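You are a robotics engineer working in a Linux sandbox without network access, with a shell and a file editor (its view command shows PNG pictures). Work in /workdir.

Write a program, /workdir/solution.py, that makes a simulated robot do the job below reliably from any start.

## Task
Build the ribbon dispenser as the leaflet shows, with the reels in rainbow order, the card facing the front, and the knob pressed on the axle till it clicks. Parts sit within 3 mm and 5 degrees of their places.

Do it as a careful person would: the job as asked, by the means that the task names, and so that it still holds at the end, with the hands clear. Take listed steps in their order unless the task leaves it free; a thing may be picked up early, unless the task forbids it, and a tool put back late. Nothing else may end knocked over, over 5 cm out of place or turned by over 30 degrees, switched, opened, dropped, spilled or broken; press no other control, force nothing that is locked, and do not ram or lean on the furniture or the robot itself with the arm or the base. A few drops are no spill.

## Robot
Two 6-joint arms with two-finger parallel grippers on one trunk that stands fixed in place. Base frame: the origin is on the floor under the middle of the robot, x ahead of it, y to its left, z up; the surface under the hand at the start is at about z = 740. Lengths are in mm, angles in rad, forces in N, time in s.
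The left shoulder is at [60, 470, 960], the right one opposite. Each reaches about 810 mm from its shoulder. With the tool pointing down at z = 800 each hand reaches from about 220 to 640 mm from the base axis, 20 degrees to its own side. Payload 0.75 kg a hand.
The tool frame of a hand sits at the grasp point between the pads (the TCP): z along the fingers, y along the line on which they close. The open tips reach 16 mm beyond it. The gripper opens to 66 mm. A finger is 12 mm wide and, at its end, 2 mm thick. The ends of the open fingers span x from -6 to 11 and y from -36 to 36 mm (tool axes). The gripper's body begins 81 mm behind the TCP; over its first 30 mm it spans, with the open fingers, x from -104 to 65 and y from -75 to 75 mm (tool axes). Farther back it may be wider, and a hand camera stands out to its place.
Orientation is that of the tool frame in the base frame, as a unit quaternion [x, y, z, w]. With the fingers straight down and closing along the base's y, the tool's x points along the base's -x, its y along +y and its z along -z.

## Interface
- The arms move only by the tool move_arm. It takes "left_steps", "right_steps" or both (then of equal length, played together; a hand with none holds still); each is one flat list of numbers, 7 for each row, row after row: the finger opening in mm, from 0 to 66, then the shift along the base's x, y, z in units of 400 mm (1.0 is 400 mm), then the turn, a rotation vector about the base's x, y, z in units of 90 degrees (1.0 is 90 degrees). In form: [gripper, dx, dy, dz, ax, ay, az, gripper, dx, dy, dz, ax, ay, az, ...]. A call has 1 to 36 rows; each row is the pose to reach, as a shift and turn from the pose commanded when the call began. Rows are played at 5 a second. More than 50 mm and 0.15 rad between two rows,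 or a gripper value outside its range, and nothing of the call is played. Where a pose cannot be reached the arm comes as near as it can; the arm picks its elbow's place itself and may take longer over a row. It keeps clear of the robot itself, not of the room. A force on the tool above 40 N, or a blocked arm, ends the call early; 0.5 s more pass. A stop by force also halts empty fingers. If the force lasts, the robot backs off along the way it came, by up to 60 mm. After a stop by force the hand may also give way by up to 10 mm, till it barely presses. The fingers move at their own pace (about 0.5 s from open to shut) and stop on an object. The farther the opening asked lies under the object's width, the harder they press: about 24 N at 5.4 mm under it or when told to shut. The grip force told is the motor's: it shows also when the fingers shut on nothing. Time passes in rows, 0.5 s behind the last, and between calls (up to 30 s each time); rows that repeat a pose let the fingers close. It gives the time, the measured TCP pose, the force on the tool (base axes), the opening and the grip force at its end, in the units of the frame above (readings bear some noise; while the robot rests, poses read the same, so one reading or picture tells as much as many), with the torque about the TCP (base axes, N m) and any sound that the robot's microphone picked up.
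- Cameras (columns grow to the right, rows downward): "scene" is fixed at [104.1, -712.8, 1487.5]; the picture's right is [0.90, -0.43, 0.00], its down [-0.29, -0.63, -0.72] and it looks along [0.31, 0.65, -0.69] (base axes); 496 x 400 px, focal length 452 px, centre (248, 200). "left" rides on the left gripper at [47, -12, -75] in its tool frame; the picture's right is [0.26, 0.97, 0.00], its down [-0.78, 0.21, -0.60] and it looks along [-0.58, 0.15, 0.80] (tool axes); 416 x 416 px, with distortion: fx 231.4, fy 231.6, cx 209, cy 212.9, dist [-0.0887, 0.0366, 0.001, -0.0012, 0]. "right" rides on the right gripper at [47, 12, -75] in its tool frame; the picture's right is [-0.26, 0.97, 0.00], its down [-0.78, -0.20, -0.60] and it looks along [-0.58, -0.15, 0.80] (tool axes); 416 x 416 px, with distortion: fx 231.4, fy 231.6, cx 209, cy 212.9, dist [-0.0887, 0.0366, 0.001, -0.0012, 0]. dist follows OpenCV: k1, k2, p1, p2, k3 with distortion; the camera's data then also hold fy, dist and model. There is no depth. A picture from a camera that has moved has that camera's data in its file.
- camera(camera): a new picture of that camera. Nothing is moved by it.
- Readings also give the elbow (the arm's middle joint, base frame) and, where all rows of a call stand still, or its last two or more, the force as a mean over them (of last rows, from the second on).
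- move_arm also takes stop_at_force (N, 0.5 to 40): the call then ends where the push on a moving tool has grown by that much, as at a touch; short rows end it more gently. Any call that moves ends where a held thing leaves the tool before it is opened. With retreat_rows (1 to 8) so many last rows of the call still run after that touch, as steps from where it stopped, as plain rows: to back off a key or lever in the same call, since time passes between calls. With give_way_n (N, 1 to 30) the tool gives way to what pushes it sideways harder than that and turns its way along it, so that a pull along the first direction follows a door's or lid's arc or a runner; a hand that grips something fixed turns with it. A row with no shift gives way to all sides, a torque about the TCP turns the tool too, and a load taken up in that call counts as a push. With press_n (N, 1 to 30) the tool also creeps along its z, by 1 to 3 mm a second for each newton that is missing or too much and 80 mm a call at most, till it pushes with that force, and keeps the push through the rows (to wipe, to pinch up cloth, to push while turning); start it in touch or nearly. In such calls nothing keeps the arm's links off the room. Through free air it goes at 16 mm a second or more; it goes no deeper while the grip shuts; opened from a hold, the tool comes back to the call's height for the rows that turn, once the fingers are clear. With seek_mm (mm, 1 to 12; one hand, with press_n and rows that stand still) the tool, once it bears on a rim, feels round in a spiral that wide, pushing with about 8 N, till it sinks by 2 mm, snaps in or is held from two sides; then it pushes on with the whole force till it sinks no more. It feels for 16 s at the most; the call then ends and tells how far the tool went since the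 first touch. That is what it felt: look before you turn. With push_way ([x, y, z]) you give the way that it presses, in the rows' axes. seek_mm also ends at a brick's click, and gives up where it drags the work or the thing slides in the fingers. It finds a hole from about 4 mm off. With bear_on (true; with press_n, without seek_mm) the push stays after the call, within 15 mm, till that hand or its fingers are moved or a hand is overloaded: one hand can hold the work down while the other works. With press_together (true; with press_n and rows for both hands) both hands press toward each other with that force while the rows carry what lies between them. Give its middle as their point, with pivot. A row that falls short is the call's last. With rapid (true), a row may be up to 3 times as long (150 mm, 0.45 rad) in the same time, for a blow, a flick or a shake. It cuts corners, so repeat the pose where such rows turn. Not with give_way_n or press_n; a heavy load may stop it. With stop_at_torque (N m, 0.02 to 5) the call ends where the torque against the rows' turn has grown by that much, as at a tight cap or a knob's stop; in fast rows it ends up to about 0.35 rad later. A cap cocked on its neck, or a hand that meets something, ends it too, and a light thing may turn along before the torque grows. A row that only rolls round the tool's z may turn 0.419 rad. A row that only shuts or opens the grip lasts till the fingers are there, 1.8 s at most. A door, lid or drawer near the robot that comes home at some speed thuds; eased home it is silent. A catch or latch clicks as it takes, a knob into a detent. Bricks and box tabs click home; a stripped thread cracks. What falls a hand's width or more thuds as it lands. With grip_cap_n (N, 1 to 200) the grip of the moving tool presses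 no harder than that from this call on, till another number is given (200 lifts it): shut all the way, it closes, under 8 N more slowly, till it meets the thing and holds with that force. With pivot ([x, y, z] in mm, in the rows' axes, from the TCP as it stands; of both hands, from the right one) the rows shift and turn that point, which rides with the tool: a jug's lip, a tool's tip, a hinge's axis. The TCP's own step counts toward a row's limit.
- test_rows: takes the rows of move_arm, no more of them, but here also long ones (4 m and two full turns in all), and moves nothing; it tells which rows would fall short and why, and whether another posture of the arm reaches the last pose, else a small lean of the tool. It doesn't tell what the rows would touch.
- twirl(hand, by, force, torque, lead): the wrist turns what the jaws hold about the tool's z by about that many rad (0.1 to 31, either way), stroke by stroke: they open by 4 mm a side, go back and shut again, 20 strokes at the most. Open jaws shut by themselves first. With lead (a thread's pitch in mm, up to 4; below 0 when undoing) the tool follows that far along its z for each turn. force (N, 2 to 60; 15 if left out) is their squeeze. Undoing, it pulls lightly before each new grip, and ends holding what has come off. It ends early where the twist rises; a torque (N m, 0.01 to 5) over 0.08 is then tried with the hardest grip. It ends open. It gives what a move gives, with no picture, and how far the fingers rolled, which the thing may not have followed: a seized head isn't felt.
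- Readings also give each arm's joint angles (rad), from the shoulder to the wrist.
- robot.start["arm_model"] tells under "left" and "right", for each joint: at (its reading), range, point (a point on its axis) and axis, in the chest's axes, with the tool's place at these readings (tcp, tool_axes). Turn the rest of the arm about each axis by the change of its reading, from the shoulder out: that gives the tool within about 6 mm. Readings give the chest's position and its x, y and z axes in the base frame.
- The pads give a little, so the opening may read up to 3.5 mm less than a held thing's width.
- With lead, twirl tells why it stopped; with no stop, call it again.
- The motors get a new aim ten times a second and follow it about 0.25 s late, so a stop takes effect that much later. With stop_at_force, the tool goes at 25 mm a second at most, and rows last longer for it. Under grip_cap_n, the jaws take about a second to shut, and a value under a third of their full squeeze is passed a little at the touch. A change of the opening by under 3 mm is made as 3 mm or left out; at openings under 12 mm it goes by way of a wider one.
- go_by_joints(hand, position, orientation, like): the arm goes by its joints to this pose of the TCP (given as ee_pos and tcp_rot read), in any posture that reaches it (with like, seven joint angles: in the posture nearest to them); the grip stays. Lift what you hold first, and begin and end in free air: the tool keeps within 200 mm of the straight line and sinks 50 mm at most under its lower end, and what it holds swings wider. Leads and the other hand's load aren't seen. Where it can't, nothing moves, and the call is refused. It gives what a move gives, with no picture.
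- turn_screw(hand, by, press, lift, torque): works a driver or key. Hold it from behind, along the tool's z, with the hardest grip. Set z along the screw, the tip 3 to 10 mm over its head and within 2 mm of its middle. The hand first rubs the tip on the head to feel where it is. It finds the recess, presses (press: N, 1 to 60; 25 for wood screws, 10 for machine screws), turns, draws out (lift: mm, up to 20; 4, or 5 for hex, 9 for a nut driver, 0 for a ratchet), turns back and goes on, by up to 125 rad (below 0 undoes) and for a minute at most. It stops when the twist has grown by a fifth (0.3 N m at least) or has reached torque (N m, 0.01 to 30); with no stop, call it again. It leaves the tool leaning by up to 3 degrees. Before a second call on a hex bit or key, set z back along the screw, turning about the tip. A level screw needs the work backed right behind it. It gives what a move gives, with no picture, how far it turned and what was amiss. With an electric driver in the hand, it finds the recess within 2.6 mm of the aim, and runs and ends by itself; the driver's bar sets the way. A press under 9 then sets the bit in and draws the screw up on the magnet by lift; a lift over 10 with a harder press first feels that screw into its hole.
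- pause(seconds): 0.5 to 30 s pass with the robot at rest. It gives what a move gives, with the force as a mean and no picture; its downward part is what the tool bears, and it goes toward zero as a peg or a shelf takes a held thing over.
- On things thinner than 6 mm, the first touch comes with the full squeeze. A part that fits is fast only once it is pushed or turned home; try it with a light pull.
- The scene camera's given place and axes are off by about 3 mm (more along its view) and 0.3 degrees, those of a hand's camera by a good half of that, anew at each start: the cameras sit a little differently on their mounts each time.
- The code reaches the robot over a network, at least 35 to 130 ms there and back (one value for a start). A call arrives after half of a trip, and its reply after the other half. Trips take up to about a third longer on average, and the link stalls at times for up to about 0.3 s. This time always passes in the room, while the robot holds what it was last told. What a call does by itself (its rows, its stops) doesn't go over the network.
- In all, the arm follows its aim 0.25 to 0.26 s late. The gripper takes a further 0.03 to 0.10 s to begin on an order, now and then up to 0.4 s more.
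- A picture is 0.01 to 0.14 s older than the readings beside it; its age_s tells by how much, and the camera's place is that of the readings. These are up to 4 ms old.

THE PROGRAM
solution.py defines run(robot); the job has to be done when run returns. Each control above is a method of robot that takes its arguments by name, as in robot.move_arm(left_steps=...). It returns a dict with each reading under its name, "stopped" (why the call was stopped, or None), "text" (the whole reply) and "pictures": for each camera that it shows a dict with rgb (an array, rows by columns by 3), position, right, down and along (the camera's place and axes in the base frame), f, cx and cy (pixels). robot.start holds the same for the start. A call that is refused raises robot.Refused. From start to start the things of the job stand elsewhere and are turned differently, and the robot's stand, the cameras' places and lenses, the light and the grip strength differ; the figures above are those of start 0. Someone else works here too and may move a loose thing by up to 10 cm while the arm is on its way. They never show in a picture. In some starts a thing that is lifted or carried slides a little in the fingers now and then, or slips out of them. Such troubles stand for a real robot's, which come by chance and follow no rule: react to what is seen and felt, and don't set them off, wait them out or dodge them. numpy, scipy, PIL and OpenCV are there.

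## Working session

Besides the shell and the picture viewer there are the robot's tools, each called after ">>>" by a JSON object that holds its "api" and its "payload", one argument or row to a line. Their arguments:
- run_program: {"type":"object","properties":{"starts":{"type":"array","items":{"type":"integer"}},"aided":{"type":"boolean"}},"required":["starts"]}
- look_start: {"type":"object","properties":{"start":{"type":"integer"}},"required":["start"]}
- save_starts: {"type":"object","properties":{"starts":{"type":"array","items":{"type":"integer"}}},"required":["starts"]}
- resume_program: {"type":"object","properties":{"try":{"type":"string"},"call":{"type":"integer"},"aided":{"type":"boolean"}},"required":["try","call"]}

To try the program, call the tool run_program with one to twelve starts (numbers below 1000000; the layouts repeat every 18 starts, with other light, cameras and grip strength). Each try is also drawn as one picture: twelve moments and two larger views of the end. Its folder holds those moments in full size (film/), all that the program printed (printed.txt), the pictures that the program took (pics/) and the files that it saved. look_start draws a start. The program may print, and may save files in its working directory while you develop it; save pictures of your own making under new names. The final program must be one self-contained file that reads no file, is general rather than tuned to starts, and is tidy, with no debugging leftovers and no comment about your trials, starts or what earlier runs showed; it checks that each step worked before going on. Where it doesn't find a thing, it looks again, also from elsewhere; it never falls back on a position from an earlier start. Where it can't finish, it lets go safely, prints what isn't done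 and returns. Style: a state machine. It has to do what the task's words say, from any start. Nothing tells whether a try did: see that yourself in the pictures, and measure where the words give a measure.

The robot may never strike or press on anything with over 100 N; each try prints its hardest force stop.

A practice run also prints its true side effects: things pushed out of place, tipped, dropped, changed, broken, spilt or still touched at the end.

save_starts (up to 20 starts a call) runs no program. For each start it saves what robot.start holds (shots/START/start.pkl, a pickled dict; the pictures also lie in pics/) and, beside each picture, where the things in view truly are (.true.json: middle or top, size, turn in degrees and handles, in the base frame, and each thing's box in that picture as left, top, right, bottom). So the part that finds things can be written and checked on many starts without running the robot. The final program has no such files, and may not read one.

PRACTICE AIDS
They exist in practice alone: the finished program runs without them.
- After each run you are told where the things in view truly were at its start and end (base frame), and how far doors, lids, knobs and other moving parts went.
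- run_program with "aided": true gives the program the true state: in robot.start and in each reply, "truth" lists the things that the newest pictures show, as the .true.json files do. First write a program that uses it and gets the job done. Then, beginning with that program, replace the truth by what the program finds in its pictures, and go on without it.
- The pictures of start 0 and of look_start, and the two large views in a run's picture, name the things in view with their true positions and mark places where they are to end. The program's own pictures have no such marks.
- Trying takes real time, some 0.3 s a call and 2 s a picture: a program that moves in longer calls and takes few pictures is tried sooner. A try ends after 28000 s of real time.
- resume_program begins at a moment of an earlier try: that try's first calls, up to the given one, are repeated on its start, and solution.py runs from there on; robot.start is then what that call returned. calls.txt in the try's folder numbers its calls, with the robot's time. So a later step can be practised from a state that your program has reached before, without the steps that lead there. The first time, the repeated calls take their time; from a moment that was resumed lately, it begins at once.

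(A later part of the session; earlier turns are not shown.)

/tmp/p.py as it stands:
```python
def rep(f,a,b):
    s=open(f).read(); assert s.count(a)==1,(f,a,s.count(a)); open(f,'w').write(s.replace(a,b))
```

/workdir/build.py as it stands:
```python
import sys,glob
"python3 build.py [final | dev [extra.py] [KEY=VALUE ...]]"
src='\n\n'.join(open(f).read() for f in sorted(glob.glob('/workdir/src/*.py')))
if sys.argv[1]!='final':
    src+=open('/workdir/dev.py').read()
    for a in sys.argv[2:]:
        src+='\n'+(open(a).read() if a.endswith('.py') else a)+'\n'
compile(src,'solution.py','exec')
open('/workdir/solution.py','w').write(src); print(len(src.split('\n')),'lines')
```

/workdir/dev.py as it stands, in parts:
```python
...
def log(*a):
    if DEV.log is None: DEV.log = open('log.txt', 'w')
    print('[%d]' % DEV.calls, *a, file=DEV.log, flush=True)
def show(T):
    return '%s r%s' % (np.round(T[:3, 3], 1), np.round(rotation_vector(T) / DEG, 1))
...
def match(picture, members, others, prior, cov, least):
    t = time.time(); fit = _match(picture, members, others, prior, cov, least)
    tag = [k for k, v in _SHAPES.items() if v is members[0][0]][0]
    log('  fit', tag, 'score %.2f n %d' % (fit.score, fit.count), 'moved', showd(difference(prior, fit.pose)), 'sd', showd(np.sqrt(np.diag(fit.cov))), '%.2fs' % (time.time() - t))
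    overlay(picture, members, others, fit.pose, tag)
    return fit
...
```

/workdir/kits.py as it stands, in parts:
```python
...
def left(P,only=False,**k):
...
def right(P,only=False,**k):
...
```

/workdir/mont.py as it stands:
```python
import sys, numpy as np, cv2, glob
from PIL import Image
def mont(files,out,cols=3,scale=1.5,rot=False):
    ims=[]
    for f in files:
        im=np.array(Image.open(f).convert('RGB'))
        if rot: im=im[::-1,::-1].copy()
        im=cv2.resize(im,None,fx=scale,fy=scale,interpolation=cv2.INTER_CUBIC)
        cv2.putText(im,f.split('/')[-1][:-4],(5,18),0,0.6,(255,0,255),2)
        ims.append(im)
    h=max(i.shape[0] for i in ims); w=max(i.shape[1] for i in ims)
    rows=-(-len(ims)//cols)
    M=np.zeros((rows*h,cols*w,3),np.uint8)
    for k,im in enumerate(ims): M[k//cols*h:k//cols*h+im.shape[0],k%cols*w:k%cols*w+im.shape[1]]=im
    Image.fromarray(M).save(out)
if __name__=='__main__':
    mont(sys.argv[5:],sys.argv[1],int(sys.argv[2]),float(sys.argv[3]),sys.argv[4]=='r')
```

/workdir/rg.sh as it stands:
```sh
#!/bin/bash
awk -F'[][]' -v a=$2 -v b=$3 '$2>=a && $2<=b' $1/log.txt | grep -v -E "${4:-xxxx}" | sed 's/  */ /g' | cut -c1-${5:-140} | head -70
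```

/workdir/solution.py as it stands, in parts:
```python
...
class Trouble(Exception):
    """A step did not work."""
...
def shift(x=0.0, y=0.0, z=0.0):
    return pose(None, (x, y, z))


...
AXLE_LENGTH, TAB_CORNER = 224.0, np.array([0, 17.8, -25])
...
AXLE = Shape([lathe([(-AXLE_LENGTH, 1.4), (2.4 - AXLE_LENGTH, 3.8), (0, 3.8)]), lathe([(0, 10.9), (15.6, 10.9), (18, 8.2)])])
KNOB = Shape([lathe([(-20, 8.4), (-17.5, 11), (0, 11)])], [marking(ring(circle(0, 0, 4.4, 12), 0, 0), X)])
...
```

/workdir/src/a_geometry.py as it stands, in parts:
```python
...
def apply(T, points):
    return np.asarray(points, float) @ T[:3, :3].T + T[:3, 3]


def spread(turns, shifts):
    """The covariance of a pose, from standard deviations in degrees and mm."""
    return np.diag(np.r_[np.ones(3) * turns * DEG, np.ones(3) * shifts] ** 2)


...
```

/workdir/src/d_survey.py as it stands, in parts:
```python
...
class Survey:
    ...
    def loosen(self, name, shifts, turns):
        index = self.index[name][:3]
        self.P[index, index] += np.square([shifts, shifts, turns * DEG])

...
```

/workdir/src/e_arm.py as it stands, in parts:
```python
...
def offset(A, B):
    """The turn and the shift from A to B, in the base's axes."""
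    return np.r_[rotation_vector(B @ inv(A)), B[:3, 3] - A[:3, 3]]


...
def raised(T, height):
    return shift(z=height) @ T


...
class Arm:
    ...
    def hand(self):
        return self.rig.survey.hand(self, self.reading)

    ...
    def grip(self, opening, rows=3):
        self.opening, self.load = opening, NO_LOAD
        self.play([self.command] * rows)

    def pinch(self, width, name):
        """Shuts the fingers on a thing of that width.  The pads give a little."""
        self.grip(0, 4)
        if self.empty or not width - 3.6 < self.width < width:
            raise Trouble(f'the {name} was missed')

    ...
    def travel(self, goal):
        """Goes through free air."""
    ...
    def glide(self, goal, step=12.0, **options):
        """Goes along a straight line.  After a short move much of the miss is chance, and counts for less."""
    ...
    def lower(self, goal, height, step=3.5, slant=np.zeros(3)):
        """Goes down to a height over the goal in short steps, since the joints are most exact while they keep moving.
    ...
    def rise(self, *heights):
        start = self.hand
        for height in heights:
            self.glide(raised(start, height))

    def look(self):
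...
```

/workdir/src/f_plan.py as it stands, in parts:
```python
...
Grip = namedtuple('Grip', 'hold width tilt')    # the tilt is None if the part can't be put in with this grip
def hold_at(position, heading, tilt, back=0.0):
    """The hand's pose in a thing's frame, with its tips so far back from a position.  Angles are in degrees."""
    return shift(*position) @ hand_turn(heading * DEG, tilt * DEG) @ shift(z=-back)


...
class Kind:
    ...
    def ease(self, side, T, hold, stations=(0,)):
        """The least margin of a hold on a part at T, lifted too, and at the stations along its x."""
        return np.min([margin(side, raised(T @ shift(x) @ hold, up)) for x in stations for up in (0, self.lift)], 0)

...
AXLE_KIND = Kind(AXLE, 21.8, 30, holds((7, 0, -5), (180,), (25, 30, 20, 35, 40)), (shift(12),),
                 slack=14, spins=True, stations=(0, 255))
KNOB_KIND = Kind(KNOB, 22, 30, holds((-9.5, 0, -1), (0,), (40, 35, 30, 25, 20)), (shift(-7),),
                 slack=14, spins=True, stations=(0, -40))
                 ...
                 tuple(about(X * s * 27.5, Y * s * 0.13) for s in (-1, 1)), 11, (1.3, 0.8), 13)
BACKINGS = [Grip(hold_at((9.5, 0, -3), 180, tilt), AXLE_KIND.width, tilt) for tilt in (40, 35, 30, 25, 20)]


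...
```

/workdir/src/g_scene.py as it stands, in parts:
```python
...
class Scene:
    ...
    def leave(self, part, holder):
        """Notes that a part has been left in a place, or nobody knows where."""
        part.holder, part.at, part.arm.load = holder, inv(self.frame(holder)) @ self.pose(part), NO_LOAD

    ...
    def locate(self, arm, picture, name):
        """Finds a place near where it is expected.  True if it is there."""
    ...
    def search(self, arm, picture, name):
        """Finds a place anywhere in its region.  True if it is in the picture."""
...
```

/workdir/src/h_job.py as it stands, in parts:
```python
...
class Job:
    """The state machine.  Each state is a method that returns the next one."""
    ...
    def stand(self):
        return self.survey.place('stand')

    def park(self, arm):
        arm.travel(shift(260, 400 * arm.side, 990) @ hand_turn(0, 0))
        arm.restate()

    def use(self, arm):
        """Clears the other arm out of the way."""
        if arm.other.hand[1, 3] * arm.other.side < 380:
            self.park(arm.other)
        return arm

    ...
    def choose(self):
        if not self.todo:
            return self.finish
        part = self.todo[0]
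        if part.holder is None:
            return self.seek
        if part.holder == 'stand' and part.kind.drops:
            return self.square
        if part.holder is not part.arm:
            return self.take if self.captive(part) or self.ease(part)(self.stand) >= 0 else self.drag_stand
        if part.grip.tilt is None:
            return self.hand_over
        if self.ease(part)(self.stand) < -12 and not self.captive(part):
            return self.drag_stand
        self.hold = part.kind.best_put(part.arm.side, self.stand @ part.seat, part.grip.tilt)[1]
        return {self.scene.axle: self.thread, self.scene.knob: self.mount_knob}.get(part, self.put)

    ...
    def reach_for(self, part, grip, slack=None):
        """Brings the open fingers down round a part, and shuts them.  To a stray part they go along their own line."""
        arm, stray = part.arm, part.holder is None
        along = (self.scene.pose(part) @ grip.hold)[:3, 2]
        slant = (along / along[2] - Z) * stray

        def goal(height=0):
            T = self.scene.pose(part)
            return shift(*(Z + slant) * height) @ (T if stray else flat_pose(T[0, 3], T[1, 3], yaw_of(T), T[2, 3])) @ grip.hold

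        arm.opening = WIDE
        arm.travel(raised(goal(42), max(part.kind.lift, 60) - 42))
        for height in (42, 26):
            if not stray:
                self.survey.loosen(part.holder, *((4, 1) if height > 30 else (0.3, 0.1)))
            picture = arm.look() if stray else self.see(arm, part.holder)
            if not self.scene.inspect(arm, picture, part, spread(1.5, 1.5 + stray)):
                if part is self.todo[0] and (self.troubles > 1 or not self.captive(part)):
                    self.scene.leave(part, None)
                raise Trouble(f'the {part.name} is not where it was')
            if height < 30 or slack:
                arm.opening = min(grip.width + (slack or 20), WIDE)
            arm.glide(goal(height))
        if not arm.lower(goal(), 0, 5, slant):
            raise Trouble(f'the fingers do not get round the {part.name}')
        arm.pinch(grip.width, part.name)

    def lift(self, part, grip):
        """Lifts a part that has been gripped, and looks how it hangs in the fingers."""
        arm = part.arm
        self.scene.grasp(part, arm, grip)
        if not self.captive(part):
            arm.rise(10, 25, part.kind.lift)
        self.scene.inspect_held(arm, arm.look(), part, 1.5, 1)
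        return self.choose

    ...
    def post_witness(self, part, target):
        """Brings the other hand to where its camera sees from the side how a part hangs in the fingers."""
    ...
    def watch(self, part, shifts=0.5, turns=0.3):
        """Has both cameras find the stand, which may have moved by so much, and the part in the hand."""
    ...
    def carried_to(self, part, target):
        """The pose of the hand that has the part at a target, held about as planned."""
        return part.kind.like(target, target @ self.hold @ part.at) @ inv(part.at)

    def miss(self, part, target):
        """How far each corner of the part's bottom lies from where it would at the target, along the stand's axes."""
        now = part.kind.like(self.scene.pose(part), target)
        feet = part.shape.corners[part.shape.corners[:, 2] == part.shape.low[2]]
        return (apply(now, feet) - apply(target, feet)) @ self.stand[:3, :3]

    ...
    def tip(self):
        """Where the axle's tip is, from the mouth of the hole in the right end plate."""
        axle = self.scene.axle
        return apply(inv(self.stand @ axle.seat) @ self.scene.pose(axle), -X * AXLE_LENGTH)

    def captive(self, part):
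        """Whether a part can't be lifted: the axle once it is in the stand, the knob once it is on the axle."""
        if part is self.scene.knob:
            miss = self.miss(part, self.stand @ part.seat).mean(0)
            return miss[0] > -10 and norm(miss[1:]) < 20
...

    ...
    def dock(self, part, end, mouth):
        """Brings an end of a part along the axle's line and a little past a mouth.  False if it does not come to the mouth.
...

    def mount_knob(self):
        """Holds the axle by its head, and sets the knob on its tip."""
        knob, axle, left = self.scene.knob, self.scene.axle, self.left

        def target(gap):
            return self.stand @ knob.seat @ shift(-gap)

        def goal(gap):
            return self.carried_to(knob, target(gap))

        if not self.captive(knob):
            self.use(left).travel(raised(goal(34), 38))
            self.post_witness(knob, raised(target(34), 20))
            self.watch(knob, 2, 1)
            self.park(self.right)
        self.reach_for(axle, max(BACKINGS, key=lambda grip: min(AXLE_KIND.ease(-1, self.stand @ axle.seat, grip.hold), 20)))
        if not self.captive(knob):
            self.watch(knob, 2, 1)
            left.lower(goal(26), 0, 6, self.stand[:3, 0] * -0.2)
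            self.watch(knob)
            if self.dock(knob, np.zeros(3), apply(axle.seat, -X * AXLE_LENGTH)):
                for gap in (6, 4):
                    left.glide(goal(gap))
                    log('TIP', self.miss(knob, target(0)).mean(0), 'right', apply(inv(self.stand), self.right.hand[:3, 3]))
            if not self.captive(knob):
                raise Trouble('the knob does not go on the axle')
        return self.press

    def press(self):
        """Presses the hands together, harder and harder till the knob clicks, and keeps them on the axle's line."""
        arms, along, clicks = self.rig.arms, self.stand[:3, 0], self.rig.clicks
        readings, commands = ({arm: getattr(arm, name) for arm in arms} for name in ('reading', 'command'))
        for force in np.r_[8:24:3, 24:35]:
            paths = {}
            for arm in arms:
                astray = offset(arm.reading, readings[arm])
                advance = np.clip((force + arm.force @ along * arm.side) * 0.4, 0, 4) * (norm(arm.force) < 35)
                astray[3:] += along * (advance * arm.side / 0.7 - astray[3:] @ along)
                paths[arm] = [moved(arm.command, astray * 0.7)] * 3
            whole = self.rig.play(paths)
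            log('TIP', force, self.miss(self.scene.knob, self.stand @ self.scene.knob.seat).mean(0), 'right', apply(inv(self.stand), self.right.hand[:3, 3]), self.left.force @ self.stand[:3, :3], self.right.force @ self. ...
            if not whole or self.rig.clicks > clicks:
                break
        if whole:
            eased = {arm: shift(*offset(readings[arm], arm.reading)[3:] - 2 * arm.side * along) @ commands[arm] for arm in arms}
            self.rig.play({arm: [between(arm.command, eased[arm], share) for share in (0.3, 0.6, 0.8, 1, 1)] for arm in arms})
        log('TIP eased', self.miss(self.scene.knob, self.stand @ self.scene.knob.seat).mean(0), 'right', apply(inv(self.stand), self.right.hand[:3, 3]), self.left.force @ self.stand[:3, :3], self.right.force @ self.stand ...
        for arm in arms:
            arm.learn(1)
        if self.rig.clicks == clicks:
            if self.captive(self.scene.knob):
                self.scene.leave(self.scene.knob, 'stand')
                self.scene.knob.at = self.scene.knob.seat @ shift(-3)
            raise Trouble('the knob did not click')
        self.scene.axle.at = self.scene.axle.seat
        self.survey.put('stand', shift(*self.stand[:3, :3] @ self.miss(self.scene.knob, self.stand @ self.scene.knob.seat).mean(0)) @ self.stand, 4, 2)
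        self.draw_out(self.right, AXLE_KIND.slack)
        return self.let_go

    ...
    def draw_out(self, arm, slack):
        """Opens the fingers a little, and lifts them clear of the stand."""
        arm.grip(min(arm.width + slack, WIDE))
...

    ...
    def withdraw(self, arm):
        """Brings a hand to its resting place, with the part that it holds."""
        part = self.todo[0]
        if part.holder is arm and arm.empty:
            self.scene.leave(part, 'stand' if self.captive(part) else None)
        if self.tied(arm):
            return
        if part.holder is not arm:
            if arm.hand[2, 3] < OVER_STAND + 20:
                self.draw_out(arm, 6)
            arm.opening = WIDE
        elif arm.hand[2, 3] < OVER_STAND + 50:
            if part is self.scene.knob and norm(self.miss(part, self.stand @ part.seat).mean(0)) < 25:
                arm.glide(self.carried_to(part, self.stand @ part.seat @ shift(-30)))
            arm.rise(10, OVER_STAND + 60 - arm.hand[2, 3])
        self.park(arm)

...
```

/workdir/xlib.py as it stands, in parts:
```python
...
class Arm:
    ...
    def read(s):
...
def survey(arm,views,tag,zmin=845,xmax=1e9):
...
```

```bash
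cd /workdir; cat > t53.py <<'E'
import re,glob
for d in sorted(glob.glob('runs/04[1-4]_start*')+glob.glob('runs/037_start*')):
    L=open(d+'/log.txt').read().split('\n'); 
    idx=[i for i,l in enumerate(L) if '===== press' in l]
    for i in idx[:2]:
        g=[l for l in L[:i] if 'grip right 0 ' in l][-1].split('->')[1].split()[:2]; gl=([l for l in L[:i] if 'grip left 0 ' in l] or ['-> 0 0'])[-1].split('->')[1].split()[:2]
        seq=[];snap='NO'
        for l in L[i+1:]:
            if 'eased' in l: break
            if 'snap' in l: snap='ok'
            m=re.search(r'TIP (\d+) \[([^\]]*)\] right \[([^\]]*)\] \[([^\]]*)\] \[([^\]]*)\]',l)
            if m: seq.append((int(m[1]),)+tuple(float(m[k].split()[0]) for k in (2,3,4,5)))
        print(d[5:8],d[-2:],gl[1],g[1],snap,' '.join('%d:%.0f/%.0f'%(s[0],s[1],s[2]-100) for s in seq if s[0] in (8,14,17,20,23,25,27,30,34) or s is seq[-1]),'F %.0f %.0f'%seq[-1][3:])
E
python3 t53.py; ./rg.sh runs/044_start48 1213 1243 'fit STAND|fit LEFT|fit RIGHT|travel' 120
```

```text
037 31 26.2 26.4 ok 8:-3/18 14:-4/17 17:-4/17 20:-3/17 23:-3/16 25:-1/15 F -20 21
037 32 32.9 32.9 ok 8:-4/16 14:-2/16 17:-2/16 20:-2/16 23:-2/16 25:-1/16 26:1/16 F -14 18
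037 33 33.0 33.3 ok 8:-4/17 14:-3/17 17:-3/17 20:-3/17 23:-3/17 25:-3/17 27:-2/17 28:-0/16 F -19 21
037 35 25.2 24.7 ok 8:-3/17 14:-3/16 17:-3/16 20:-3/15 23:-4/15 25:-3/14 26:-2/14 F -19 21
037 36 32.9 32.8 NO 8:-14/18 14:-14/18 17:-14/18 20:-14/18 23:-14/18 25:-8/17 27:-2/15 30:-2/13 34:2/10 F -26 24
037 36 33.1 32.5 NO 8:-15/18 14:-15/18 17:-15/18 20:-15/18 23:-15/18 25:-15/17 27:-14/16 30:-12/14 34:1/10 F -25 26
037 37 25.7 25.0 ok 8:-3/17 14:-4/17 17:-4/17 20:-4/16 23:-4/16 25:-4/15 27:-3/13 F -15 24
037 38 25.4 25.9 ok 8:-4/16 14:-2/16 17:-2/16 20:-2/16 23:-1/16 25:1/14 26:2/14 F -21 16
037 39 32.2 31.5 ok 8:-4/16 14:-4/16 17:-4/16 20:-4/15 23:-4/14 25:-4/13 27:-3/12 F -21 22
037 40 33.3 32.9 ok 8:-3/16 14:-2/16 17:-2/16 20:-1/16 23:1/17 F -10 14
037 41 33.3 33.3 ok 8:-4/19 14:-1/18 17:-1/18 20:-1/18 23:-0/18 25:1/18 F -19 15
037 42 33.1 33.1 ok 8:-3/17 14:-3/17 17:-4/17 20:-4/16 23:-4/16 25:-4/15 26:-3/15 F -16 26
041 41 32.5 32.9 ok 8:-6/21 14:-2/18 17:-1/18 20:-1/18 23:-1/18 24:0/19 F -23 15
042 36 0 32.5 ok 8:-7/18 14:-3/18 17:-3/17 20:-3/17 23:-3/17 24:-2/16 F -15 18
043 31 25.5 26.6 ok 8:-4/17 14:-3/17 17:-3/17 20:-3/17 23:-2/17 25:3/15 27:3/14 30:4/10 F -28 26
044 43 33.0 32.9 ok 8:-3/17 14:-4/16 17:-4/16 20:-4/16 23:-4/15 25:-3/13 26:-2/13 F -19 22
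044 44 22.9 23.2 ok 8:-4/18 14:-2/18 17:-2/18 20:-1/17 23:-1/18 24:1/18 F -12 13
044 45 33.3 32.5 ok 8:-4/17 14:-3/17 17:-3/17 20:-3/17 23:-3/17 25:-1/16 F -28 19
044 46 33.5 33.5 ok 8:-3/17 14:-3/16 17:-3/17 20:-2/17 23:-2/17 25:-2/16 26:-1/16 F -21 17
044 47 32.5 33.3 NO 8:-7/17 14:-4/17 17:-2/16 20:-1/16 23:-1/16 25:-1/15 27:1/14 30:1/14 34:3/13 F -31 31
044 47 32.9 32.4 ok 8:-1/18 14:-1/18 17:-0/18 F -17 15
044 48 32.5 33.6 NO 8:-8/18 14:-1/18 17:-1/17 20:-1/17 23:-1/17 25:-0/15 27:-0/15 30:1/13 34:2/10 F -27 31
044 49 33.2 32.7 ok 8:-4/17 14:-2/16 17:-2/16 20:-2/16 23:-1/16 25:1/16 27:2/14 F -25 18
044 50 33.2 32.9 ok 8:-3/17 14:-2/17 17:-2/17 20:-2/17 23:-1/17 25:1/17 F -21 18
044 51 31.4 32.2 ok 8:-4/17 14:-3/17 17:-4/16 20:-4/16 23:-4/16 25:-4/15 26:-2/14 F -21 24
044 52 26.0 25.7 ok 8:-4/17 14:-2/16 17:-2/16 20:-1/17 23:-1/16 25:3/16 F -13 15
044 53 26.8 27.1 ok 8:-8/17 14:-8/17 17:-4/14 20:-3/14 23:-3/14 25:-4/12 27:-2/10 F -26 22
044 54 33.2 33.3 ok 8:-7/16 14:-6/16 17:-6/16 20:-6/15 23:-7/13 25:-7/12 27:-6/12 30:-1/10 F -22 32
[1213] TIP eased [ 1.6 3.7 -1.3] right [110.6 22.8 32.1] [ -5.2 -13.1 3.8] [-2.9 2.4 4.7]
[1213] TROUBLE the knob did not click
[1213] ===== recover knob t=1449 real 1057
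[1214] grip left 26.7 -> 26.9 0.1 hand moved [-0.7 -3. 0.7] r[-0.4 0. -0. ]
[1215] glide left by [ 0. 0. 10.] err [ 0.4 -0.2 -5. ] r[-0. -0. 0.2] lead [ 5. -7.5 25.2] F [ 5.8 1.7 -4.8] w 26.9
[1216] glide left by [-0.4 0.2 49.1] err [-3.7 -3. -3.8] r[-0.3 0.5 -0.1] lead [ 6.3 -4. 27.1] F [-0.8 1.5 -5.1] w 26.9
[1217] glide left by [ 0. 0. 50.] err [-1.2 -0.2 0.9] r[ 0.1 0.1 -0.2] lead [ 4.6 -2.8 26.3] F [-1.2 -0.3 -5.7] w 65.9
[1220] grip right 26.7 -> 26.5 0.1 hand moved [ 0.1 -1.2 -0.8] r[-0.3 -0. -0. ]
[1221] glide right by [ 0. 0. 10.] err [-1.9 -1.9 -8.6] r[-0.7 0.6 -0. ] lead [ 5.9 4.1 26.6] F [ 5.6 6.2 -5.7] w 26.5
[1222] glide right by [ 1.9 1.9 57.2] err [-1. -1.3 -4.4] r[-0.4 0.1 -0.2] lead [ 4.7 3.1 27.6] F [ 5. 4.8 -5.5] w 26.5
[1223] glide right by [ 0. 0. 50.] err [-3.6 -2.6 -3.3] r[-0.4 0.5 0.4] lead [ 6.4 4. 30.7] F [-2.8 -1.9 -5.2] w 65.5
[1240] ===== choose knob t=1493 real 1089
[1240] ===== take knob t=1493 real 1089
[1243] fit KNOB score 0.28 n 64 moved [ 4.9 -7.3 3.2] r[0. 0.9 1.3] sd [1. 0.4 1.1] r[1.5 1.3 1.3] 0.09s
[1243] TROUBLE the knob is not where it was
[1243] ===== recover knob t=1498 real 1092
```

```bash
cd /workdir; o=runs/044_start48/ov; ls $o | awk -F_ '$1>=1160 && $1<=1270' | tr '\n' ' '; python3 mont.py tmp/m.png 3 0.5 n $(ls $o/1186_*KNOB* $o/1178_*KNOB* 2>/dev/null | head -2) $(ls $o/122[5-9]_*STAND* | head -1) $(ls $o/1243_*KNOB*) $(ls $o/1269_*KNOB*)  $(ls $o/116*_*AXLE* | tail -1); ./rg.sh runs/044_start48 1183 1195 'fit STAND|DOCK' 125
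```

```text
1163_430_STAND.jpg 1163_431_AXLE.jpg 1166_432_STAND.jpg 1166_433_AXLE.jpg 1178_434_STAND.jpg 1178_435_STAND.jpg 1178_436_KNOB.jpg 1178_437_KNOB.jpg 1187_438_STAND.jpg 1187_439_STAND.jpg 1187_440_KNOB.jpg 1187_441_KNOB.jpg 1228_442_STAND.jpg 1233_443_LEFT_MAT.jpg 1238_444_RIGHT_MAT.jpg 1243_445_STAND.jpg 1243_446_KNOB.jpg 1254_447_STAND.jpg 1259_448_LEFT_MAT.jpg 1264_449_RIGHT_MAT.jpg 1269_450_STAND.jpg 1269_451_KNOB.jpg [1183] glide left by [-0.8 -0.5 -5.4] err [0.9 0.2 1. ] r[-0.2 -0.5 -0.3] lead [ 3.4 -3.5 4.6] F [-4.2 1.4 3.4] w 20.7
[1184] glide left by [-1. -1.2 -6.2] err [-0.7 0.4 -0.3] r[-0.2 0. -0.3] lead [ 4.4 -3.7 5.4] F [-8.2 2.1 3.9] w 20.7
[1187] fit KNOB score 0.89 n 52 moved [ 0. -0. 0.1] r[ 0. -0.3 0. ] sd [0.4 0.1 0.2] r[0.3 0.4 0.3] 0.01s
[1187] fit KNOB score 0.00 n 0 moved [-0. -0. -0.] r[ 0. -0. 0.] sd [0.7 0.6 0.6] r[0.7 0.7 0.7] 0.00s
[1188] glide left by [ 0.1 -2.5 -0.4] err [-0.4 -0.3 0.1] r[-0.1 -0.1 -0.3] lead [ 4.5 -3.2 5.1] F [-7.4 2.7 2.4] w 20.7
[1189] glide left by [ 0.1 -1.7 -0.1] err [-0.8 -0.2 -0.7] r[-0. 0.1 -0.4] lead [ 4.9 -3.1 5.9] F [-9.7 3. 4.6] w 20.7
[1190] glide left by [ 0.5 -1.3 0.6] err [-0.4 0.3 -0.5] r[ 0.3 0.2 -0.1] lead [ 5. -3.4 5.9] F [-10. 2.8 2.2] w 20.7
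[1191] glide left by [ 0.2 -1.3 0.5] err [-0.5 -0.3 -0.4] r[ 0.2 -0.1 -0.2] lead [ 5.2 -2.9 6. ] F [-10.6 2.6 3.8] w 20.7
[1192] glide left by [-0.5 -5.6 0.4] err [ 0.3 0.2 -0.4] r[ 0.2 -0.2 -0.1] lead [ 4.7 -3.3 6.2] F [-9.7 2.9 3.9] w 20.7
[1193] glide left by [-0.9 -3.6 0.4] err [ 0.3 1. -0.5] r[ 0.2 -0. 0.3] lead [ 4.5 -4.2 6.6] F [-8.8 3.9 4.2] w 20.7
[1194] glide left by [-0.8 -3.3 0.6] err [ 0.8 2.5 -0.5] r[-0.3 0.2 0.1] lead [ 3.6 -6.4 6.9] F [-5.6 5. 2.8] w 20.7
[1194] TIP [-8.6 0.4 -0.6] right [117.5 21. 34.2]
[1195] glide left by [-1.2 -4.5 0.5] err [ 1.6 4.1 -1. ] r[-0.1 0.1 0.3] lead [ 2.5 -9.2 7.6] F [-6. 7.7 4.9] w 20.7
[1195] TIP [-8.3 0.8 -1. ] right [117.7 21.2 34.2]
[1195] ===== press knob t=1427 real 1023
```

View /workdir/tmp/m.png

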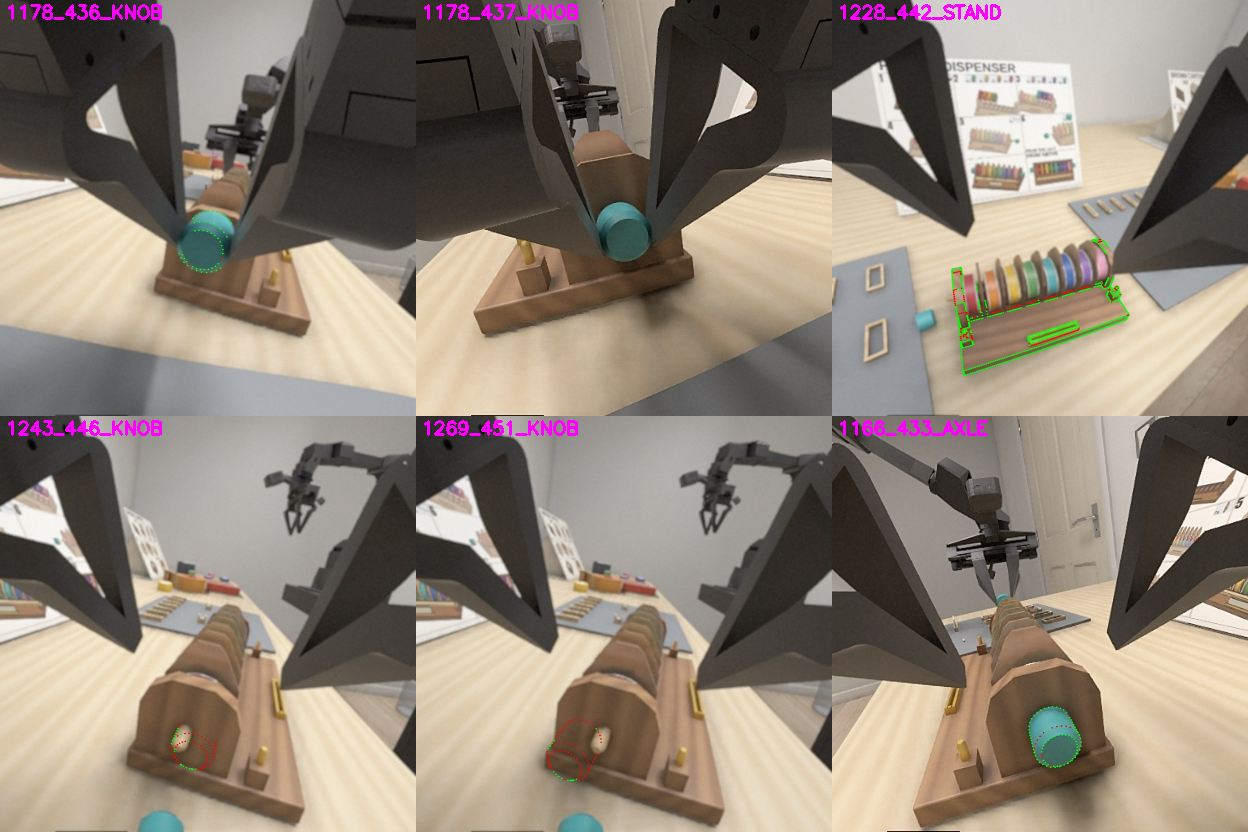

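```bash
cd /workdir; cat > x4.py <<'E'
def snap(self, tag):
    for arm in self.rig.arms:
        p = arm.look(); self.survey.loosen('stand', 2, 1); self.scene.locate(arm, p, 'stand')
        part = self.scene.knob if arm is self.left else self.scene.axle
        fit = match(p, [(part.shape, np.eye(4))], [], inv(arm.camera) @ self.stand @ part.seat, spread(4, 4), 12)
        log('SNAP', tag, arm.name, '%.2f' % fit.score, 'part', show(inv(self.stand @ part.seat) @ arm.camera @ fit.pose), 'hand', apply(inv(self.stand @ part.seat), arm.hand[:3, 3]), arm.force @ self.stand[:3, :3])
def test(self):
    snap(self, 'before')
    try: self.press()
    except Trouble as t: log('TROUBLE', t)
    snap(self, 'eased')
    self.left.grip(self.left.width + 6); snap(self, 'open')
    self.left.rise(10); snap(self, 'up10')
    self.left.rise(30); snap(self, 'up40')
Job.test = test
E
python3 build.py dev x4.py "RESUME='/workdir/runs/044_start48/ck/1195.pkl'" "FIRST='test'"
```

```text
2165 lines
```

>>> {"api": "resume_program", "payload": {
  "try": "044_start48",
  "call": 1195
}}

```text
start 48: the program ran to its end; ended at 1457 s after 31 calls; force stops 0; side effects: none; picture: runs/045_start48/film.png
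truly, at the start (base frame, mm): ribbon stand middle [478.0, 65.0, 776.0], turned 34.0 degrees; ribbon reel middle [582.0, 403.0, 772.0], turned 180.0 degrees; ribbon reel middle [486.0, 344.0, 772.0], turned 180.0 degrees; ribbon reel middle [581.0, 283.0, 772.0], turned 180.0 degrees; ribbon reel middle [487.0, 464.0, 772.0], turned 180.0 degrees; ribbon reel middle [486.0, 284.0, 772.0], turned 180.0 degrees; ribbon reel middle [581.0, 343.0, 772.0], turned 180.0 degrees; ribbon reel middle [487.0, 404.0, 772.0], turned 180.0 degrees; ribbon reel middle [582.0, 463.0, 772.0], turned 180.0 degrees; plywood divider middle [582.0, -105.0, 782.0], turned -5.0 degrees; plywood divider middle [579.0, -143.0, 782.0], turned -5.0 degrees; plywood divider middle [576.0, -181.0, 782.0], turned -5.0 degrees; plywood divider middle [573.0, -219.0, 782.0], turned -5.0 degrees; plywood divider middle [569.0, -257.0, 782.0], turned -5.0 degrees; plywood divider middle [566.0, -295.0, 782.0], turned -5.0 degrees; plywood divider middle [563.0, -333.0, 782.0], turned -5.0 degrees
truly, at the end (base frame, mm): ribbon stand middle [438.0, 89.0, 776.0], turned -101.0 degrees; ribbon reel middle [456.0, 72.0, 781.0], turned -11.0 degrees; ribbon reel middle [442.0, -1.0, 781.0], turned 169.0 degrees; plywood divider middle [474.0, 158.0, 790.0], turned 169.0 degrees; plywood divider middle [469.0, 134.0, 790.0], turned 169.0 degrees; plywood divider middle [464.0, 109.0, 790.0], turned 169.0 degrees; plywood divider middle [459.0, 85.0, 790.0], turned 169.0 degrees; plywood divider middle [454.0, 60.0, 790.0], turned 169.0 degrees; plywood divider middle [449.0, 36.0, 790.0], turned 169.0 degrees; plywood divider middle [445.0, 11.0, 790.0], turned 169.0 degrees; axle rod middle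 [459.0, 81.0, 780.0], turned 169.0 degrees; guide bar middle [396.0, -209.0, 760.0], turned -96.0 degrees; name card middle [401.0, 435.0, 761.0], turned -90.0 degrees; axle knob middle [481.0, 198.0, 780.0], turned -10.0 degrees; reel board middle [495.0, 379.0, 748.0], turned -90.0 degrees; divider board middle [470.0, -217.0, 753.0], turned -96.0 degrees
calls 1226 sim 1457 s, real 44 s
```

```bash
cd /workdir; d=$(ls -d runs/*start48 | tail -1); grep -E "SNAP|TROUBLE|REPLY|TIP (8|14|20|25|30|34|eas)" $d/log.txt | sed 's/  */ /g; s/\[ /[/g' | sed -E "s/ \['.*//" | cut -c1-135;  python3 mont.py tmp/m.png 4 0.42 n $(ls $d/ov/*KNOB* | head -4) $(ls $d/ov/*AXLE* | head -4)
```

```text
[1197] SNAP before left 0.88 part [-9.5 0.4 -0.5] r[-0.1 -1.9 0.9] hand [-18. 0.4 -3.3] [-5.8 -5.2 4.3]
[1198] SNAP before right 0.48 part [2.1 0.5 -0.1] r[-0. -0.2 -0.9] hand [11.8 0.4 -4.5] [2.4 -0.6 5.8]
[1199] TIP 8 [-9.1 0. -0.9] right [117.4 21.7 34.2] [-5.7 -7.3 3.6] [10.7 -7.4 6. ]
[1201] TIP 14 [-2.5 0.4 -0.5] right [116.9 21.5 34.2] [-6.3 -12.1 4.6] [16.3 -8.5 9.1]
[1203] TIP 20 [-2.6 1.1 -0.9] right [116.7 22.3 34. ] [-13.7 -11.8 11.3] [19.5 -9.8 10.7]
[1206] REPLY move_arm | heard: snap
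[1206] TIP 25 [-2.2 2. -0.8] right [115.3 22.8 33.2] [-16. -8.8 6.7] [25.3 -10.2 11.9]
[1207] TIP eased [-1.5 1.8 -0.8] right [115.1 22.7 33.3] [-2.4 -5.9 3.1] [-4.1 3.9 3.6]
[1213] SNAP eased left 0.78 part [-1.8 0.5 0.1] r[0. -2.5 0.7] hand [-10. 0.5 -3. ] [-1.7 -5.4 3. ]
[1214] SNAP eased right 0.43 part [1.8 0.4 2.1] r[-0. 0.5 0.6] hand [15.8 -3.1 94.9] [0.3 -1.6 -5.4]
[1217] SNAP open left 0.67 part [-1.7 0.3 0.2] r[-0.1 -0.6 -0.1] hand [-8. 0.3 -2.8] [-1.1 -5.9 2.3]
[1218] SNAP open right 0.47 part [4.8 -21.5 -2.7] r[-0. 2.5 1.1] hand [15.2 -2.3 96.8] [0.1 -1.4 -4.9]
[1221] SNAP up10 left 0.73 part [-1.4 0.3 0.1] r[-0.3 -0.4 0.2] hand [-5.8 -0.4 2.6] [-1.1 1.2 -5.2]
[1222] SNAP up10 right 0.46 part [2.4 -21.6 -0.3] r[-0.2 4.2 0.8] hand [14.8 -1.8 98.6] [-0.5 0.2 -4.4]
[1225] SNAP up40 left 0.87 part [-1.7 0.3 0.4] r[-0.1 -0.3 0.1] hand [-4.4 -1.2 31.1] [-0.3 2.3 -6.1]
[1226] SNAP up40 right 0.44 part [3.7 -21.6 -0.7] r[-0.1 2.4 1. ] hand [14.5 -1.3 100. ] [-2.1 0.5 -3.6]
```

View /workdir/tmp/m.png

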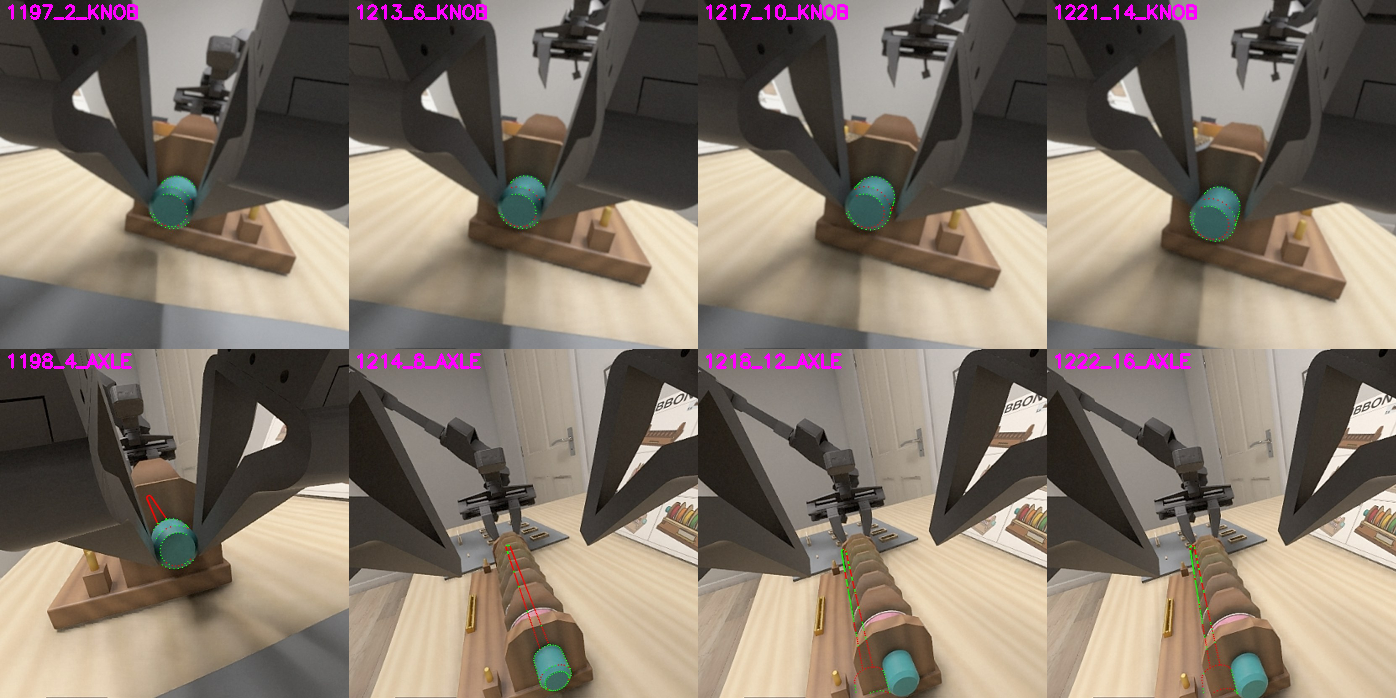

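```bash
cd /workdir; grep -n -A22 "^FINGER\|^def finger_" src/b_shapes.py | cut -c1-150 | head -44; grep -E "FOUND|PICK|TROUBLE|hunt" runs/044_start48/log.txt | cut -c1-110 | tail -9; grep -n -A12 "^def swept_by_hand" src/*.py | cut -d- -f3- | cut -c1-150
```

```text
163:FINGER_EDGES = np.array([[[-3.28, -0.45, 3.56], [-25.56, 5.76, -57.97]], [[2.05, -0.25, 5.93], [-4.71, -0.14, 4.88]],
164-                         [[4.16, -0.03, 4.96], [12.55, 18.22, -36.81]], [[-0.4, 1.67, -14.93], [-16.18, 6.0, -59.04]]])
165:FINGER_BARS = [[(2.7, 6), (-4.9, 5.5), (-11.3, -12.5), (7.2, -12.5)], [(-2.3, -11.5), (-11.3, -11.5), (-29.3, -66.5), (-19.3, -66.5)],
166-               [(7.2, -11.5), (-3.8, -11.5), (4.7, -53.5), (13.7, -45.5)],
167-               [(13.7, -44.5), (4.7, -52.5), (12.7, -70.5), (27.7, -66.5), (25.7, -54.5)],
168-               [(-29.3, -62.5), (20.7, -62.5), (20.7, -74.5), (-41.3, -84.5)]]
169-
170-
171:def finger_edges(opening):
172-    """Points on the fingers' outlines, and the edges' directions there."""
173-    points, along = [], []
174-    for s in (-1, 1):
175-        for a, b in (FINGER_EDGES + Y * opening / 2) * (1, s, 1):
176-            n = round(norm(b - a) / 2)
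177-            points += [a + (b - a) * (k + 0.5) / n for k in range(n)]
178-            along += [unit(b - a)] * n
179-    return np.array(points), np.array(along)
180-
181-
182:def finger_bodies(opening):
183-    """The fingers as convex clouds of points."""
184-    share = np.linspace(0, 1, 6)[:, None, None]
185-    for s in (-1, 1):
186-        for bar in FINGER_BARS:
187-            corners = np.array([(x, s * (opening / 2 + y), z) for x, z in bar for y in (0.15 - 0.1 * z, 3.3 - 0.42 * z)])
188-            yield (corners * share + np.roll(corners, 2, 0) * (1 - share)).reshape(-1, 3)
189-
190-
191-
192-
193-def swept_by_hand(T, opening):
194-    """Balls that cover the way of a hand along its own line, up to just short of T."""
195-    fingers = np.vstack([cloud[::2] for cloud in finger_bodies(opening)])
196-    balls = np.r_[np.c_[fingers, np.zeros(len(fingers))], HAND_BALLS[HAND_BALLS[:, 2] < -90]]
197-    balls = np.vstack([balls - (0, 0, back, 0) for back in (3, 12, 25)])
198-    return apply(T, balls[:, :3]), balls[:, 3]
[1301] FOUND [484.  242.8 749.8] r[124.4 124.2   0.2]
[1301] TROUBLE no hand gets at the knob
[1329]   hunt True [483.9 232.8 760. ] 15.3s
[1329] FOUND [478.4 296.1 755.2] r[19.3 14.1 88.9]
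[1329] TROUBLE no hand gets at the knob
[1357]   hunt True [478.3 286.1 760. ] 19.8s
[1357] FOUND [491.4 298.6 754.5] r[68.1 80.6 50.9]
[1357] PICK 3 -129.2184368822376 left 22 25 20 [490.8 289.2 755.9] r[-119.2  131.9   23.1]
[1360] TROUBLE the knob is not where it was
src/b_shapes.py:193:def swept_by_hand(T, opening):
    """Balls that cover the way of a hand along its own line, up to just short of T."""
    fingers = np.vstack([cloud[::2] for cloud in finger_bodies(opening)])
    balls = np.r_[np.c_[fingers, np.zeros(len(fingers))], HAND_BALLS[HAND_BALLS[:, 2] < -90]]
    balls = np.vstack([balls - (0, 0, back, 0) for back in (3, 12, 25)])
    return apply(T, balls[:, :3]), balls[:, 3]
```

```bash
cd /workdir; cat > /tmp/e2.py <<'E'
exec(open('/tmp/p.py').read())
A,G,H,F='src/e_arm.py','src/g_scene.py','src/h_job.py','src/f_plan.py'
rep(F,'''BACKINGS = [Grip(hold_at((9.5, 0, -3), 180, tilt), AXLE_KIND.width, tilt) for tilt in (40, 35, 30, 25, 20)]
''','''BACKINGS, AXLE_PUSHES, KNOB_PUSHES = ([Grip(hold_at(position, heading, tilt), width, tilt) for tilt in KNOB_KIND.holds]
                                      for position, heading, width in (((9.5, 0, -3), 180, AXLE_KIND.width),
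                                                                       ((30, 0, 2), 180, 0), ((-32, 0, 2), 0, 0)))
''')
rep(H,'"""Brings the open fingers down round a part, and shuts them.  To a stray part they go along their own line."""','"""Brings the open fingers down round a part.  To a stray part they go along their own line."""')
rep(H,'''        arm.pinch(grip.width, part.name)

    def lift(self, part, grip):
        """Lifts a part that has been gripped, and looks how it hangs in the fingers."""
        arm = part.arm
''','''
    def lift(self, part, grip):
        """Grips and lifts a part, and looks how it hangs in the fingers."""
        arm = part.arm
        arm.pinch(grip.width, part.name)
''')
rep(H,'''            return self.square
''','''            return self.square
        if part.holder == 'stand' and part is self.scene.knob:
            return self.push_knob
''')
s=open(H).read(); a=s.index("    def mount_knob(self):"); b=s.index("    def press(self):")
s=s[:a]+'''    def reach_end(self, part, grips):
        """Brings a hand to the head of the axle or to the knob on it, with the first grip that is in easy reach."""
        self.reach_for(part, max(grips, key=lambda grip: min(part.kind.ease(part.arm.side, self.stand @ part.seat, grip.hold), 20)))

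    def mount_knob(self):
        """Holds the axle by its head, and sets the knob on its tip."""
        knob, axle, left = self.scene.knob, self.scene.axle, self.left

        def target(gap):
            return self.stand @ knob.seat @ shift(-gap)

        def goal(gap):
            return self.carried_to(knob, target(gap))

        self.use(left).travel(raised(goal(34), 38))
        self.post_witness(knob, raised(target(34), 20))
        self.watch(knob, 2, 1)
        self.park(self.right)
        self.reach_end(axle, BACKINGS)
        self.right.pinch(AXLE_KIND.width, axle.name)
        self.watch(knob, 2, 1)
        left.lower(goal(26), 0, 6, self.stand[:3, 0] * -0.2)
        self.watch(knob)
        if self.dock(knob, np.zeros(3), apply(axle.seat, -X * AXLE_LENGTH)):
            for gap in (6, 4):
                left.glide(raised(goal(gap), 0.5))
                log('TIP', self.miss(knob, target(0)).mean(0), 'right', apply(inv(self.stand), self.right.hand[:3, 3]))
        if not self.captive(knob):
            raise Trouble('the knob does not go on the axle')
        return self.press

    def push_knob(self):
        """Sets shut fingers behind the axle and behind a knob that sits loosely on it.  They can't slip as a grip may."""
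        for part, grips in ((self.scene.knob, KNOB_PUSHES), (self.scene.axle, AXLE_PUSHES)):
            self.reach_end(part, grips)
            part.arm.grip(0)
        return self.press

'''+s[b:]
a=s.index("        if self.rig.clicks == clicks:"); b=s.index("        self.draw_out(self.right, AXLE_KIND.slack)")
s=s[:a]+'''        if self.rig.clicks == clicks:
            start = self.left.hand
            for _ in range(4):
                if offset(self.left.hand, start)[3:] @ along < 1.5:
                    self.left.glide(shift(*-3 * along) @ start)
            raise Trouble('the knob did not click')
        self.scene.axle.at = self.scene.axle.seat
        self.survey.loosen('stand', 5, 2)
'''+s[b:]
open(H,'w').write(s)
rep(H,"for force in np.r_[8:24:3, 24:35]:","for force in np.r_[8, 8:24:3, 24:35 if self.left.empty else 30]:")
rep(H,'''        if part.holder is arm and arm.empty:
            self.scene.leave(part, 'stand' if self.captive(part) else None)
''','''        if part.holder is arm and part is self.scene.knob and self.captive(part):
            part.holder, part.at = 'stand', part.seat @ shift(-5)
        elif part.holder is arm and arm.empty:
            self.scene.leave(part, 'stand' if self.captive(part) else None)
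''')
rep(H,"                self.draw_out(arm, 6)","                self.draw_out(arm, 6 if part is not self.scene.knob else KNOB_KIND.slack)")
E
python3 /tmp/e2.py; cat > x5.py <<'E'
import inspect as _i
_src = open(__file__).read() if '__file__' in globals() and os.path.exists(__file__) else open('/workdir/solution.py').read()
_a = _src.index("    def press(self):"); _b = _src.index("    # ----", _a)
exec("class _J:\n" + _src[_a:_b].replace("np.r_[8, 8:24:3, 24:35 if self.left.empty else 30]", "(np.r_[8, 8:24:3, 24:35] if self.left.empty else np.r_[8:21:3])"), globals())
Job.press = _J.press
E
python3 build.py dev x5.py "STOP=lambda j,s: len(j.todo)<3 or j.troubles>2" "RESUME='/workdir/runs/044_start48/ck/1195.pkl'"; cat > k.sh <<'E'
#!/bin/bash
d=$(ls -d /workdir/runs/*start$1 | tail -1); grep -E "TROUBLE|REPLY|TIP (8|14|20|2[3-9]|3.|eas)|=====|fit (KNOB|AXLE)|SEATED|Error" $d/log.txt | sed 's/  */ /g; s/\[ /[/g' | sed -E "s/ \['.*//; s/ sd .*//" | cut -c1-110 | tail -${2:-30}
E
chmod +x k.sh
```

```text
2172 lines
```

>>> {"api": "resume_program", "payload": {
  "try": "044_start48",
  "call": 1195
}}

```text
start 48: the program ran to its end; ended at 1563 s after 94 calls; force stops 0; side effects: none; picture: runs/046_start48/film.png
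truly, at the start (base frame, mm): ribbon stand middle [478.0, 65.0, 776.0], turned 34.0 degrees; ribbon reel middle [582.0, 403.0, 772.0], turned 180.0 degrees; ribbon reel middle [486.0, 344.0, 772.0], turned 180.0 degrees; ribbon reel middle [581.0, 283.0, 772.0], turned 180.0 degrees; ribbon reel middle [487.0, 464.0, 772.0], turned 180.0 degrees; ribbon reel middle [486.0, 284.0, 772.0], turned 180.0 degrees; ribbon reel middle [581.0, 343.0, 772.0], turned 180.0 degrees; ribbon reel middle [487.0, 404.0, 772.0], turned 180.0 degrees; ribbon reel middle [582.0, 463.0, 772.0], turned 180.0 degrees; plywood divider middle [582.0, -105.0, 782.0], turned -5.0 degrees; plywood divider middle [579.0, -143.0, 782.0], turned -5.0 degrees; plywood divider middle [576.0, -181.0, 782.0], turned -5.0 degrees; plywood divider middle [573.0, -219.0, 782.0], turned -5.0 degrees; plywood divider middle [569.0, -257.0, 782.0], turned -5.0 degrees; plywood divider middle [566.0, -295.0, 782.0], turned -5.0 degrees; plywood divider middle [563.0, -333.0, 782.0], turned -5.0 degrees
truly, at the end (base frame, mm): ribbon stand middle [437.0, 89.0, 776.0], turned -101.0 degrees; ribbon reel middle [474.0, 171.0, 781.0], turned -11.0 degrees; ribbon reel middle [469.0, 146.0, 781.0], turned -11.0 degrees; ribbon reel middle [465.0, 121.0, 781.0], turned -11.0 degrees; ribbon reel middle [461.0, 97.0, 781.0], turned -11.0 degrees; ribbon reel middle [454.0, 72.0, 781.0], turned -11.0 degrees; ribbon reel middle [451.0, 47.0, 781.0], turned -10.0 degrees; ribbon reel middle [445.0, 23.0, 781.0], turned -11.0 degrees; ribbon reel middle [441.0, -2.0, 781.0], turned 169.0 degrees; plywood divider middle [472.0, 158.0, 790.0], turned 169.0 degrees; plywood divider middle [468.0, 134.0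, 790.0], turned 169.0 degrees; plywood divider middle [463.0, 109.0, 790.0], turned 169.0 degrees; plywood divider middle [458.0, 85.0, 790.0], turned 169.0 degrees; plywood divider middle [453.0, 60.0, 790.0], turned 169.0 degrees; plywood divider middle [448.0, 36.0, 790.0], turned 169.0 degrees; plywood divider middle [444.0, 11.0, 790.0], turned 169.0 degrees
truly, parts that move: brown carton left bottom flap turns from 90 (shut) to 0 (open) degrees: 0 at the start, 0 to 0 on the way, 0 at the end
Trouble: the knob did not click.
calls 1289 sim 1563 s, real 95 s
```

```bash
cd /workdir; ./k.sh 48 34
```

```text
[1195] ===== press knob t=0 real 0
[1196] TIP 8 [-7.7 1. -1.2] right [117.8 21.5 34.2] [-7.8 -9.8 4.6] [6.6 -3.7 5.4]
[1198] TIP 14 [-1.3 1.3 -1.2] right [117.5 21.7 34.3] [-4.2 -2.3 3.6] [13.6 -8.6 6.7]
[1200] TIP 20 [-1.2 1.6 -1.3] right [116.9 22. 34.1] [-11.5 -7.8 4.9] [14.2 -4.7 9.7]
[1201] TIP eased [-1.3 1.8 -1.2] right [116.9 22.1 34.2] [-5.2 -11.2 3.6] [-4. 4.9 5.8]
[1205] TROUBLE the knob did not click
[1205] ===== recover knob t=1439 real 18
[1232] ===== choose knob t=1482 real 48
[1232] ===== push_knob knob t=1482 real 48
[1235] fit KNOB score 0.82 n 82 moved [0.8 -0.2 0.7] r[-0. -0.3 0.1]
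[1238] fit KNOB score 0.81 n 79 moved [0.3 0. -0.3] r[-0. -0.4 -0.2]
[1249] fit AXLE score 0.85 n 75 moved [0.6 -0.3 0. ] r[-0. 0. -0.1]
[1252] fit AXLE score 0.82 n 77 moved [0.2 -0. 0.1] r[-0. -0. -0.]
[1261] ===== press knob t=1517 real 63
[1262] TIP 8 [-3.8 -0.2 0.3] right [139.1 22.7 38.8] [-0.5 -3.3 2.6] [7.9 -7.1 3.8]
[1263] TIP 8 [-3.8 -0.2 0.3] right [139.2 22.5 38.7] [-0.5 -3.4 2.7] [7.6 -6. 3.3]
[1265] TIP 14 [-3.8 -0.2 0.3] right [133.8 21.6 42.3] [-2.4 -0.4 2.1] [8.6 -5.7 3.3]
[1267] TIP 20 [-3.8 -0.2 0.3] right [130.8 24.2 38.8] [-7. -4.1 1.8] [10.9 -4.3 4.7]
[1268] TIP 23 [-3.8 -0.2 0.3] right [130.4 25.7 37.1] [-11.3 2.5 0.3] [17.5 -9.3 4.2]
[1269] TIP 24 [-3.8 -0.2 0.3] right [129.7 26.1 37.5] [-12.4 -7.4 2.9] [15.3 -2.2 3.6]
[1270] REPLY move_arm | heard: snap
[1270] TIP 25 [-3.8 -0.2 0.3] right [128.9 25.1 38.4] [-16. -6.6 2.6] [24.7 -8.1 4.2]
[1271] TIP eased [-3.8 -0.2 0.3] right [128.6 25.8 39. ] [-0.4 -3.8 3.5] [-0.7 0.6 2.6]
[1275] ===== let_go knob t=1535 real 81
[1279] ===== confirm knob t=1541 real 85
[1281] SEATED knob right []
[1286] SEATED knob left []
[1289] SEATED knob left [[73 57]]
[1289] ===== choose guide bar t=1563 real 95
```

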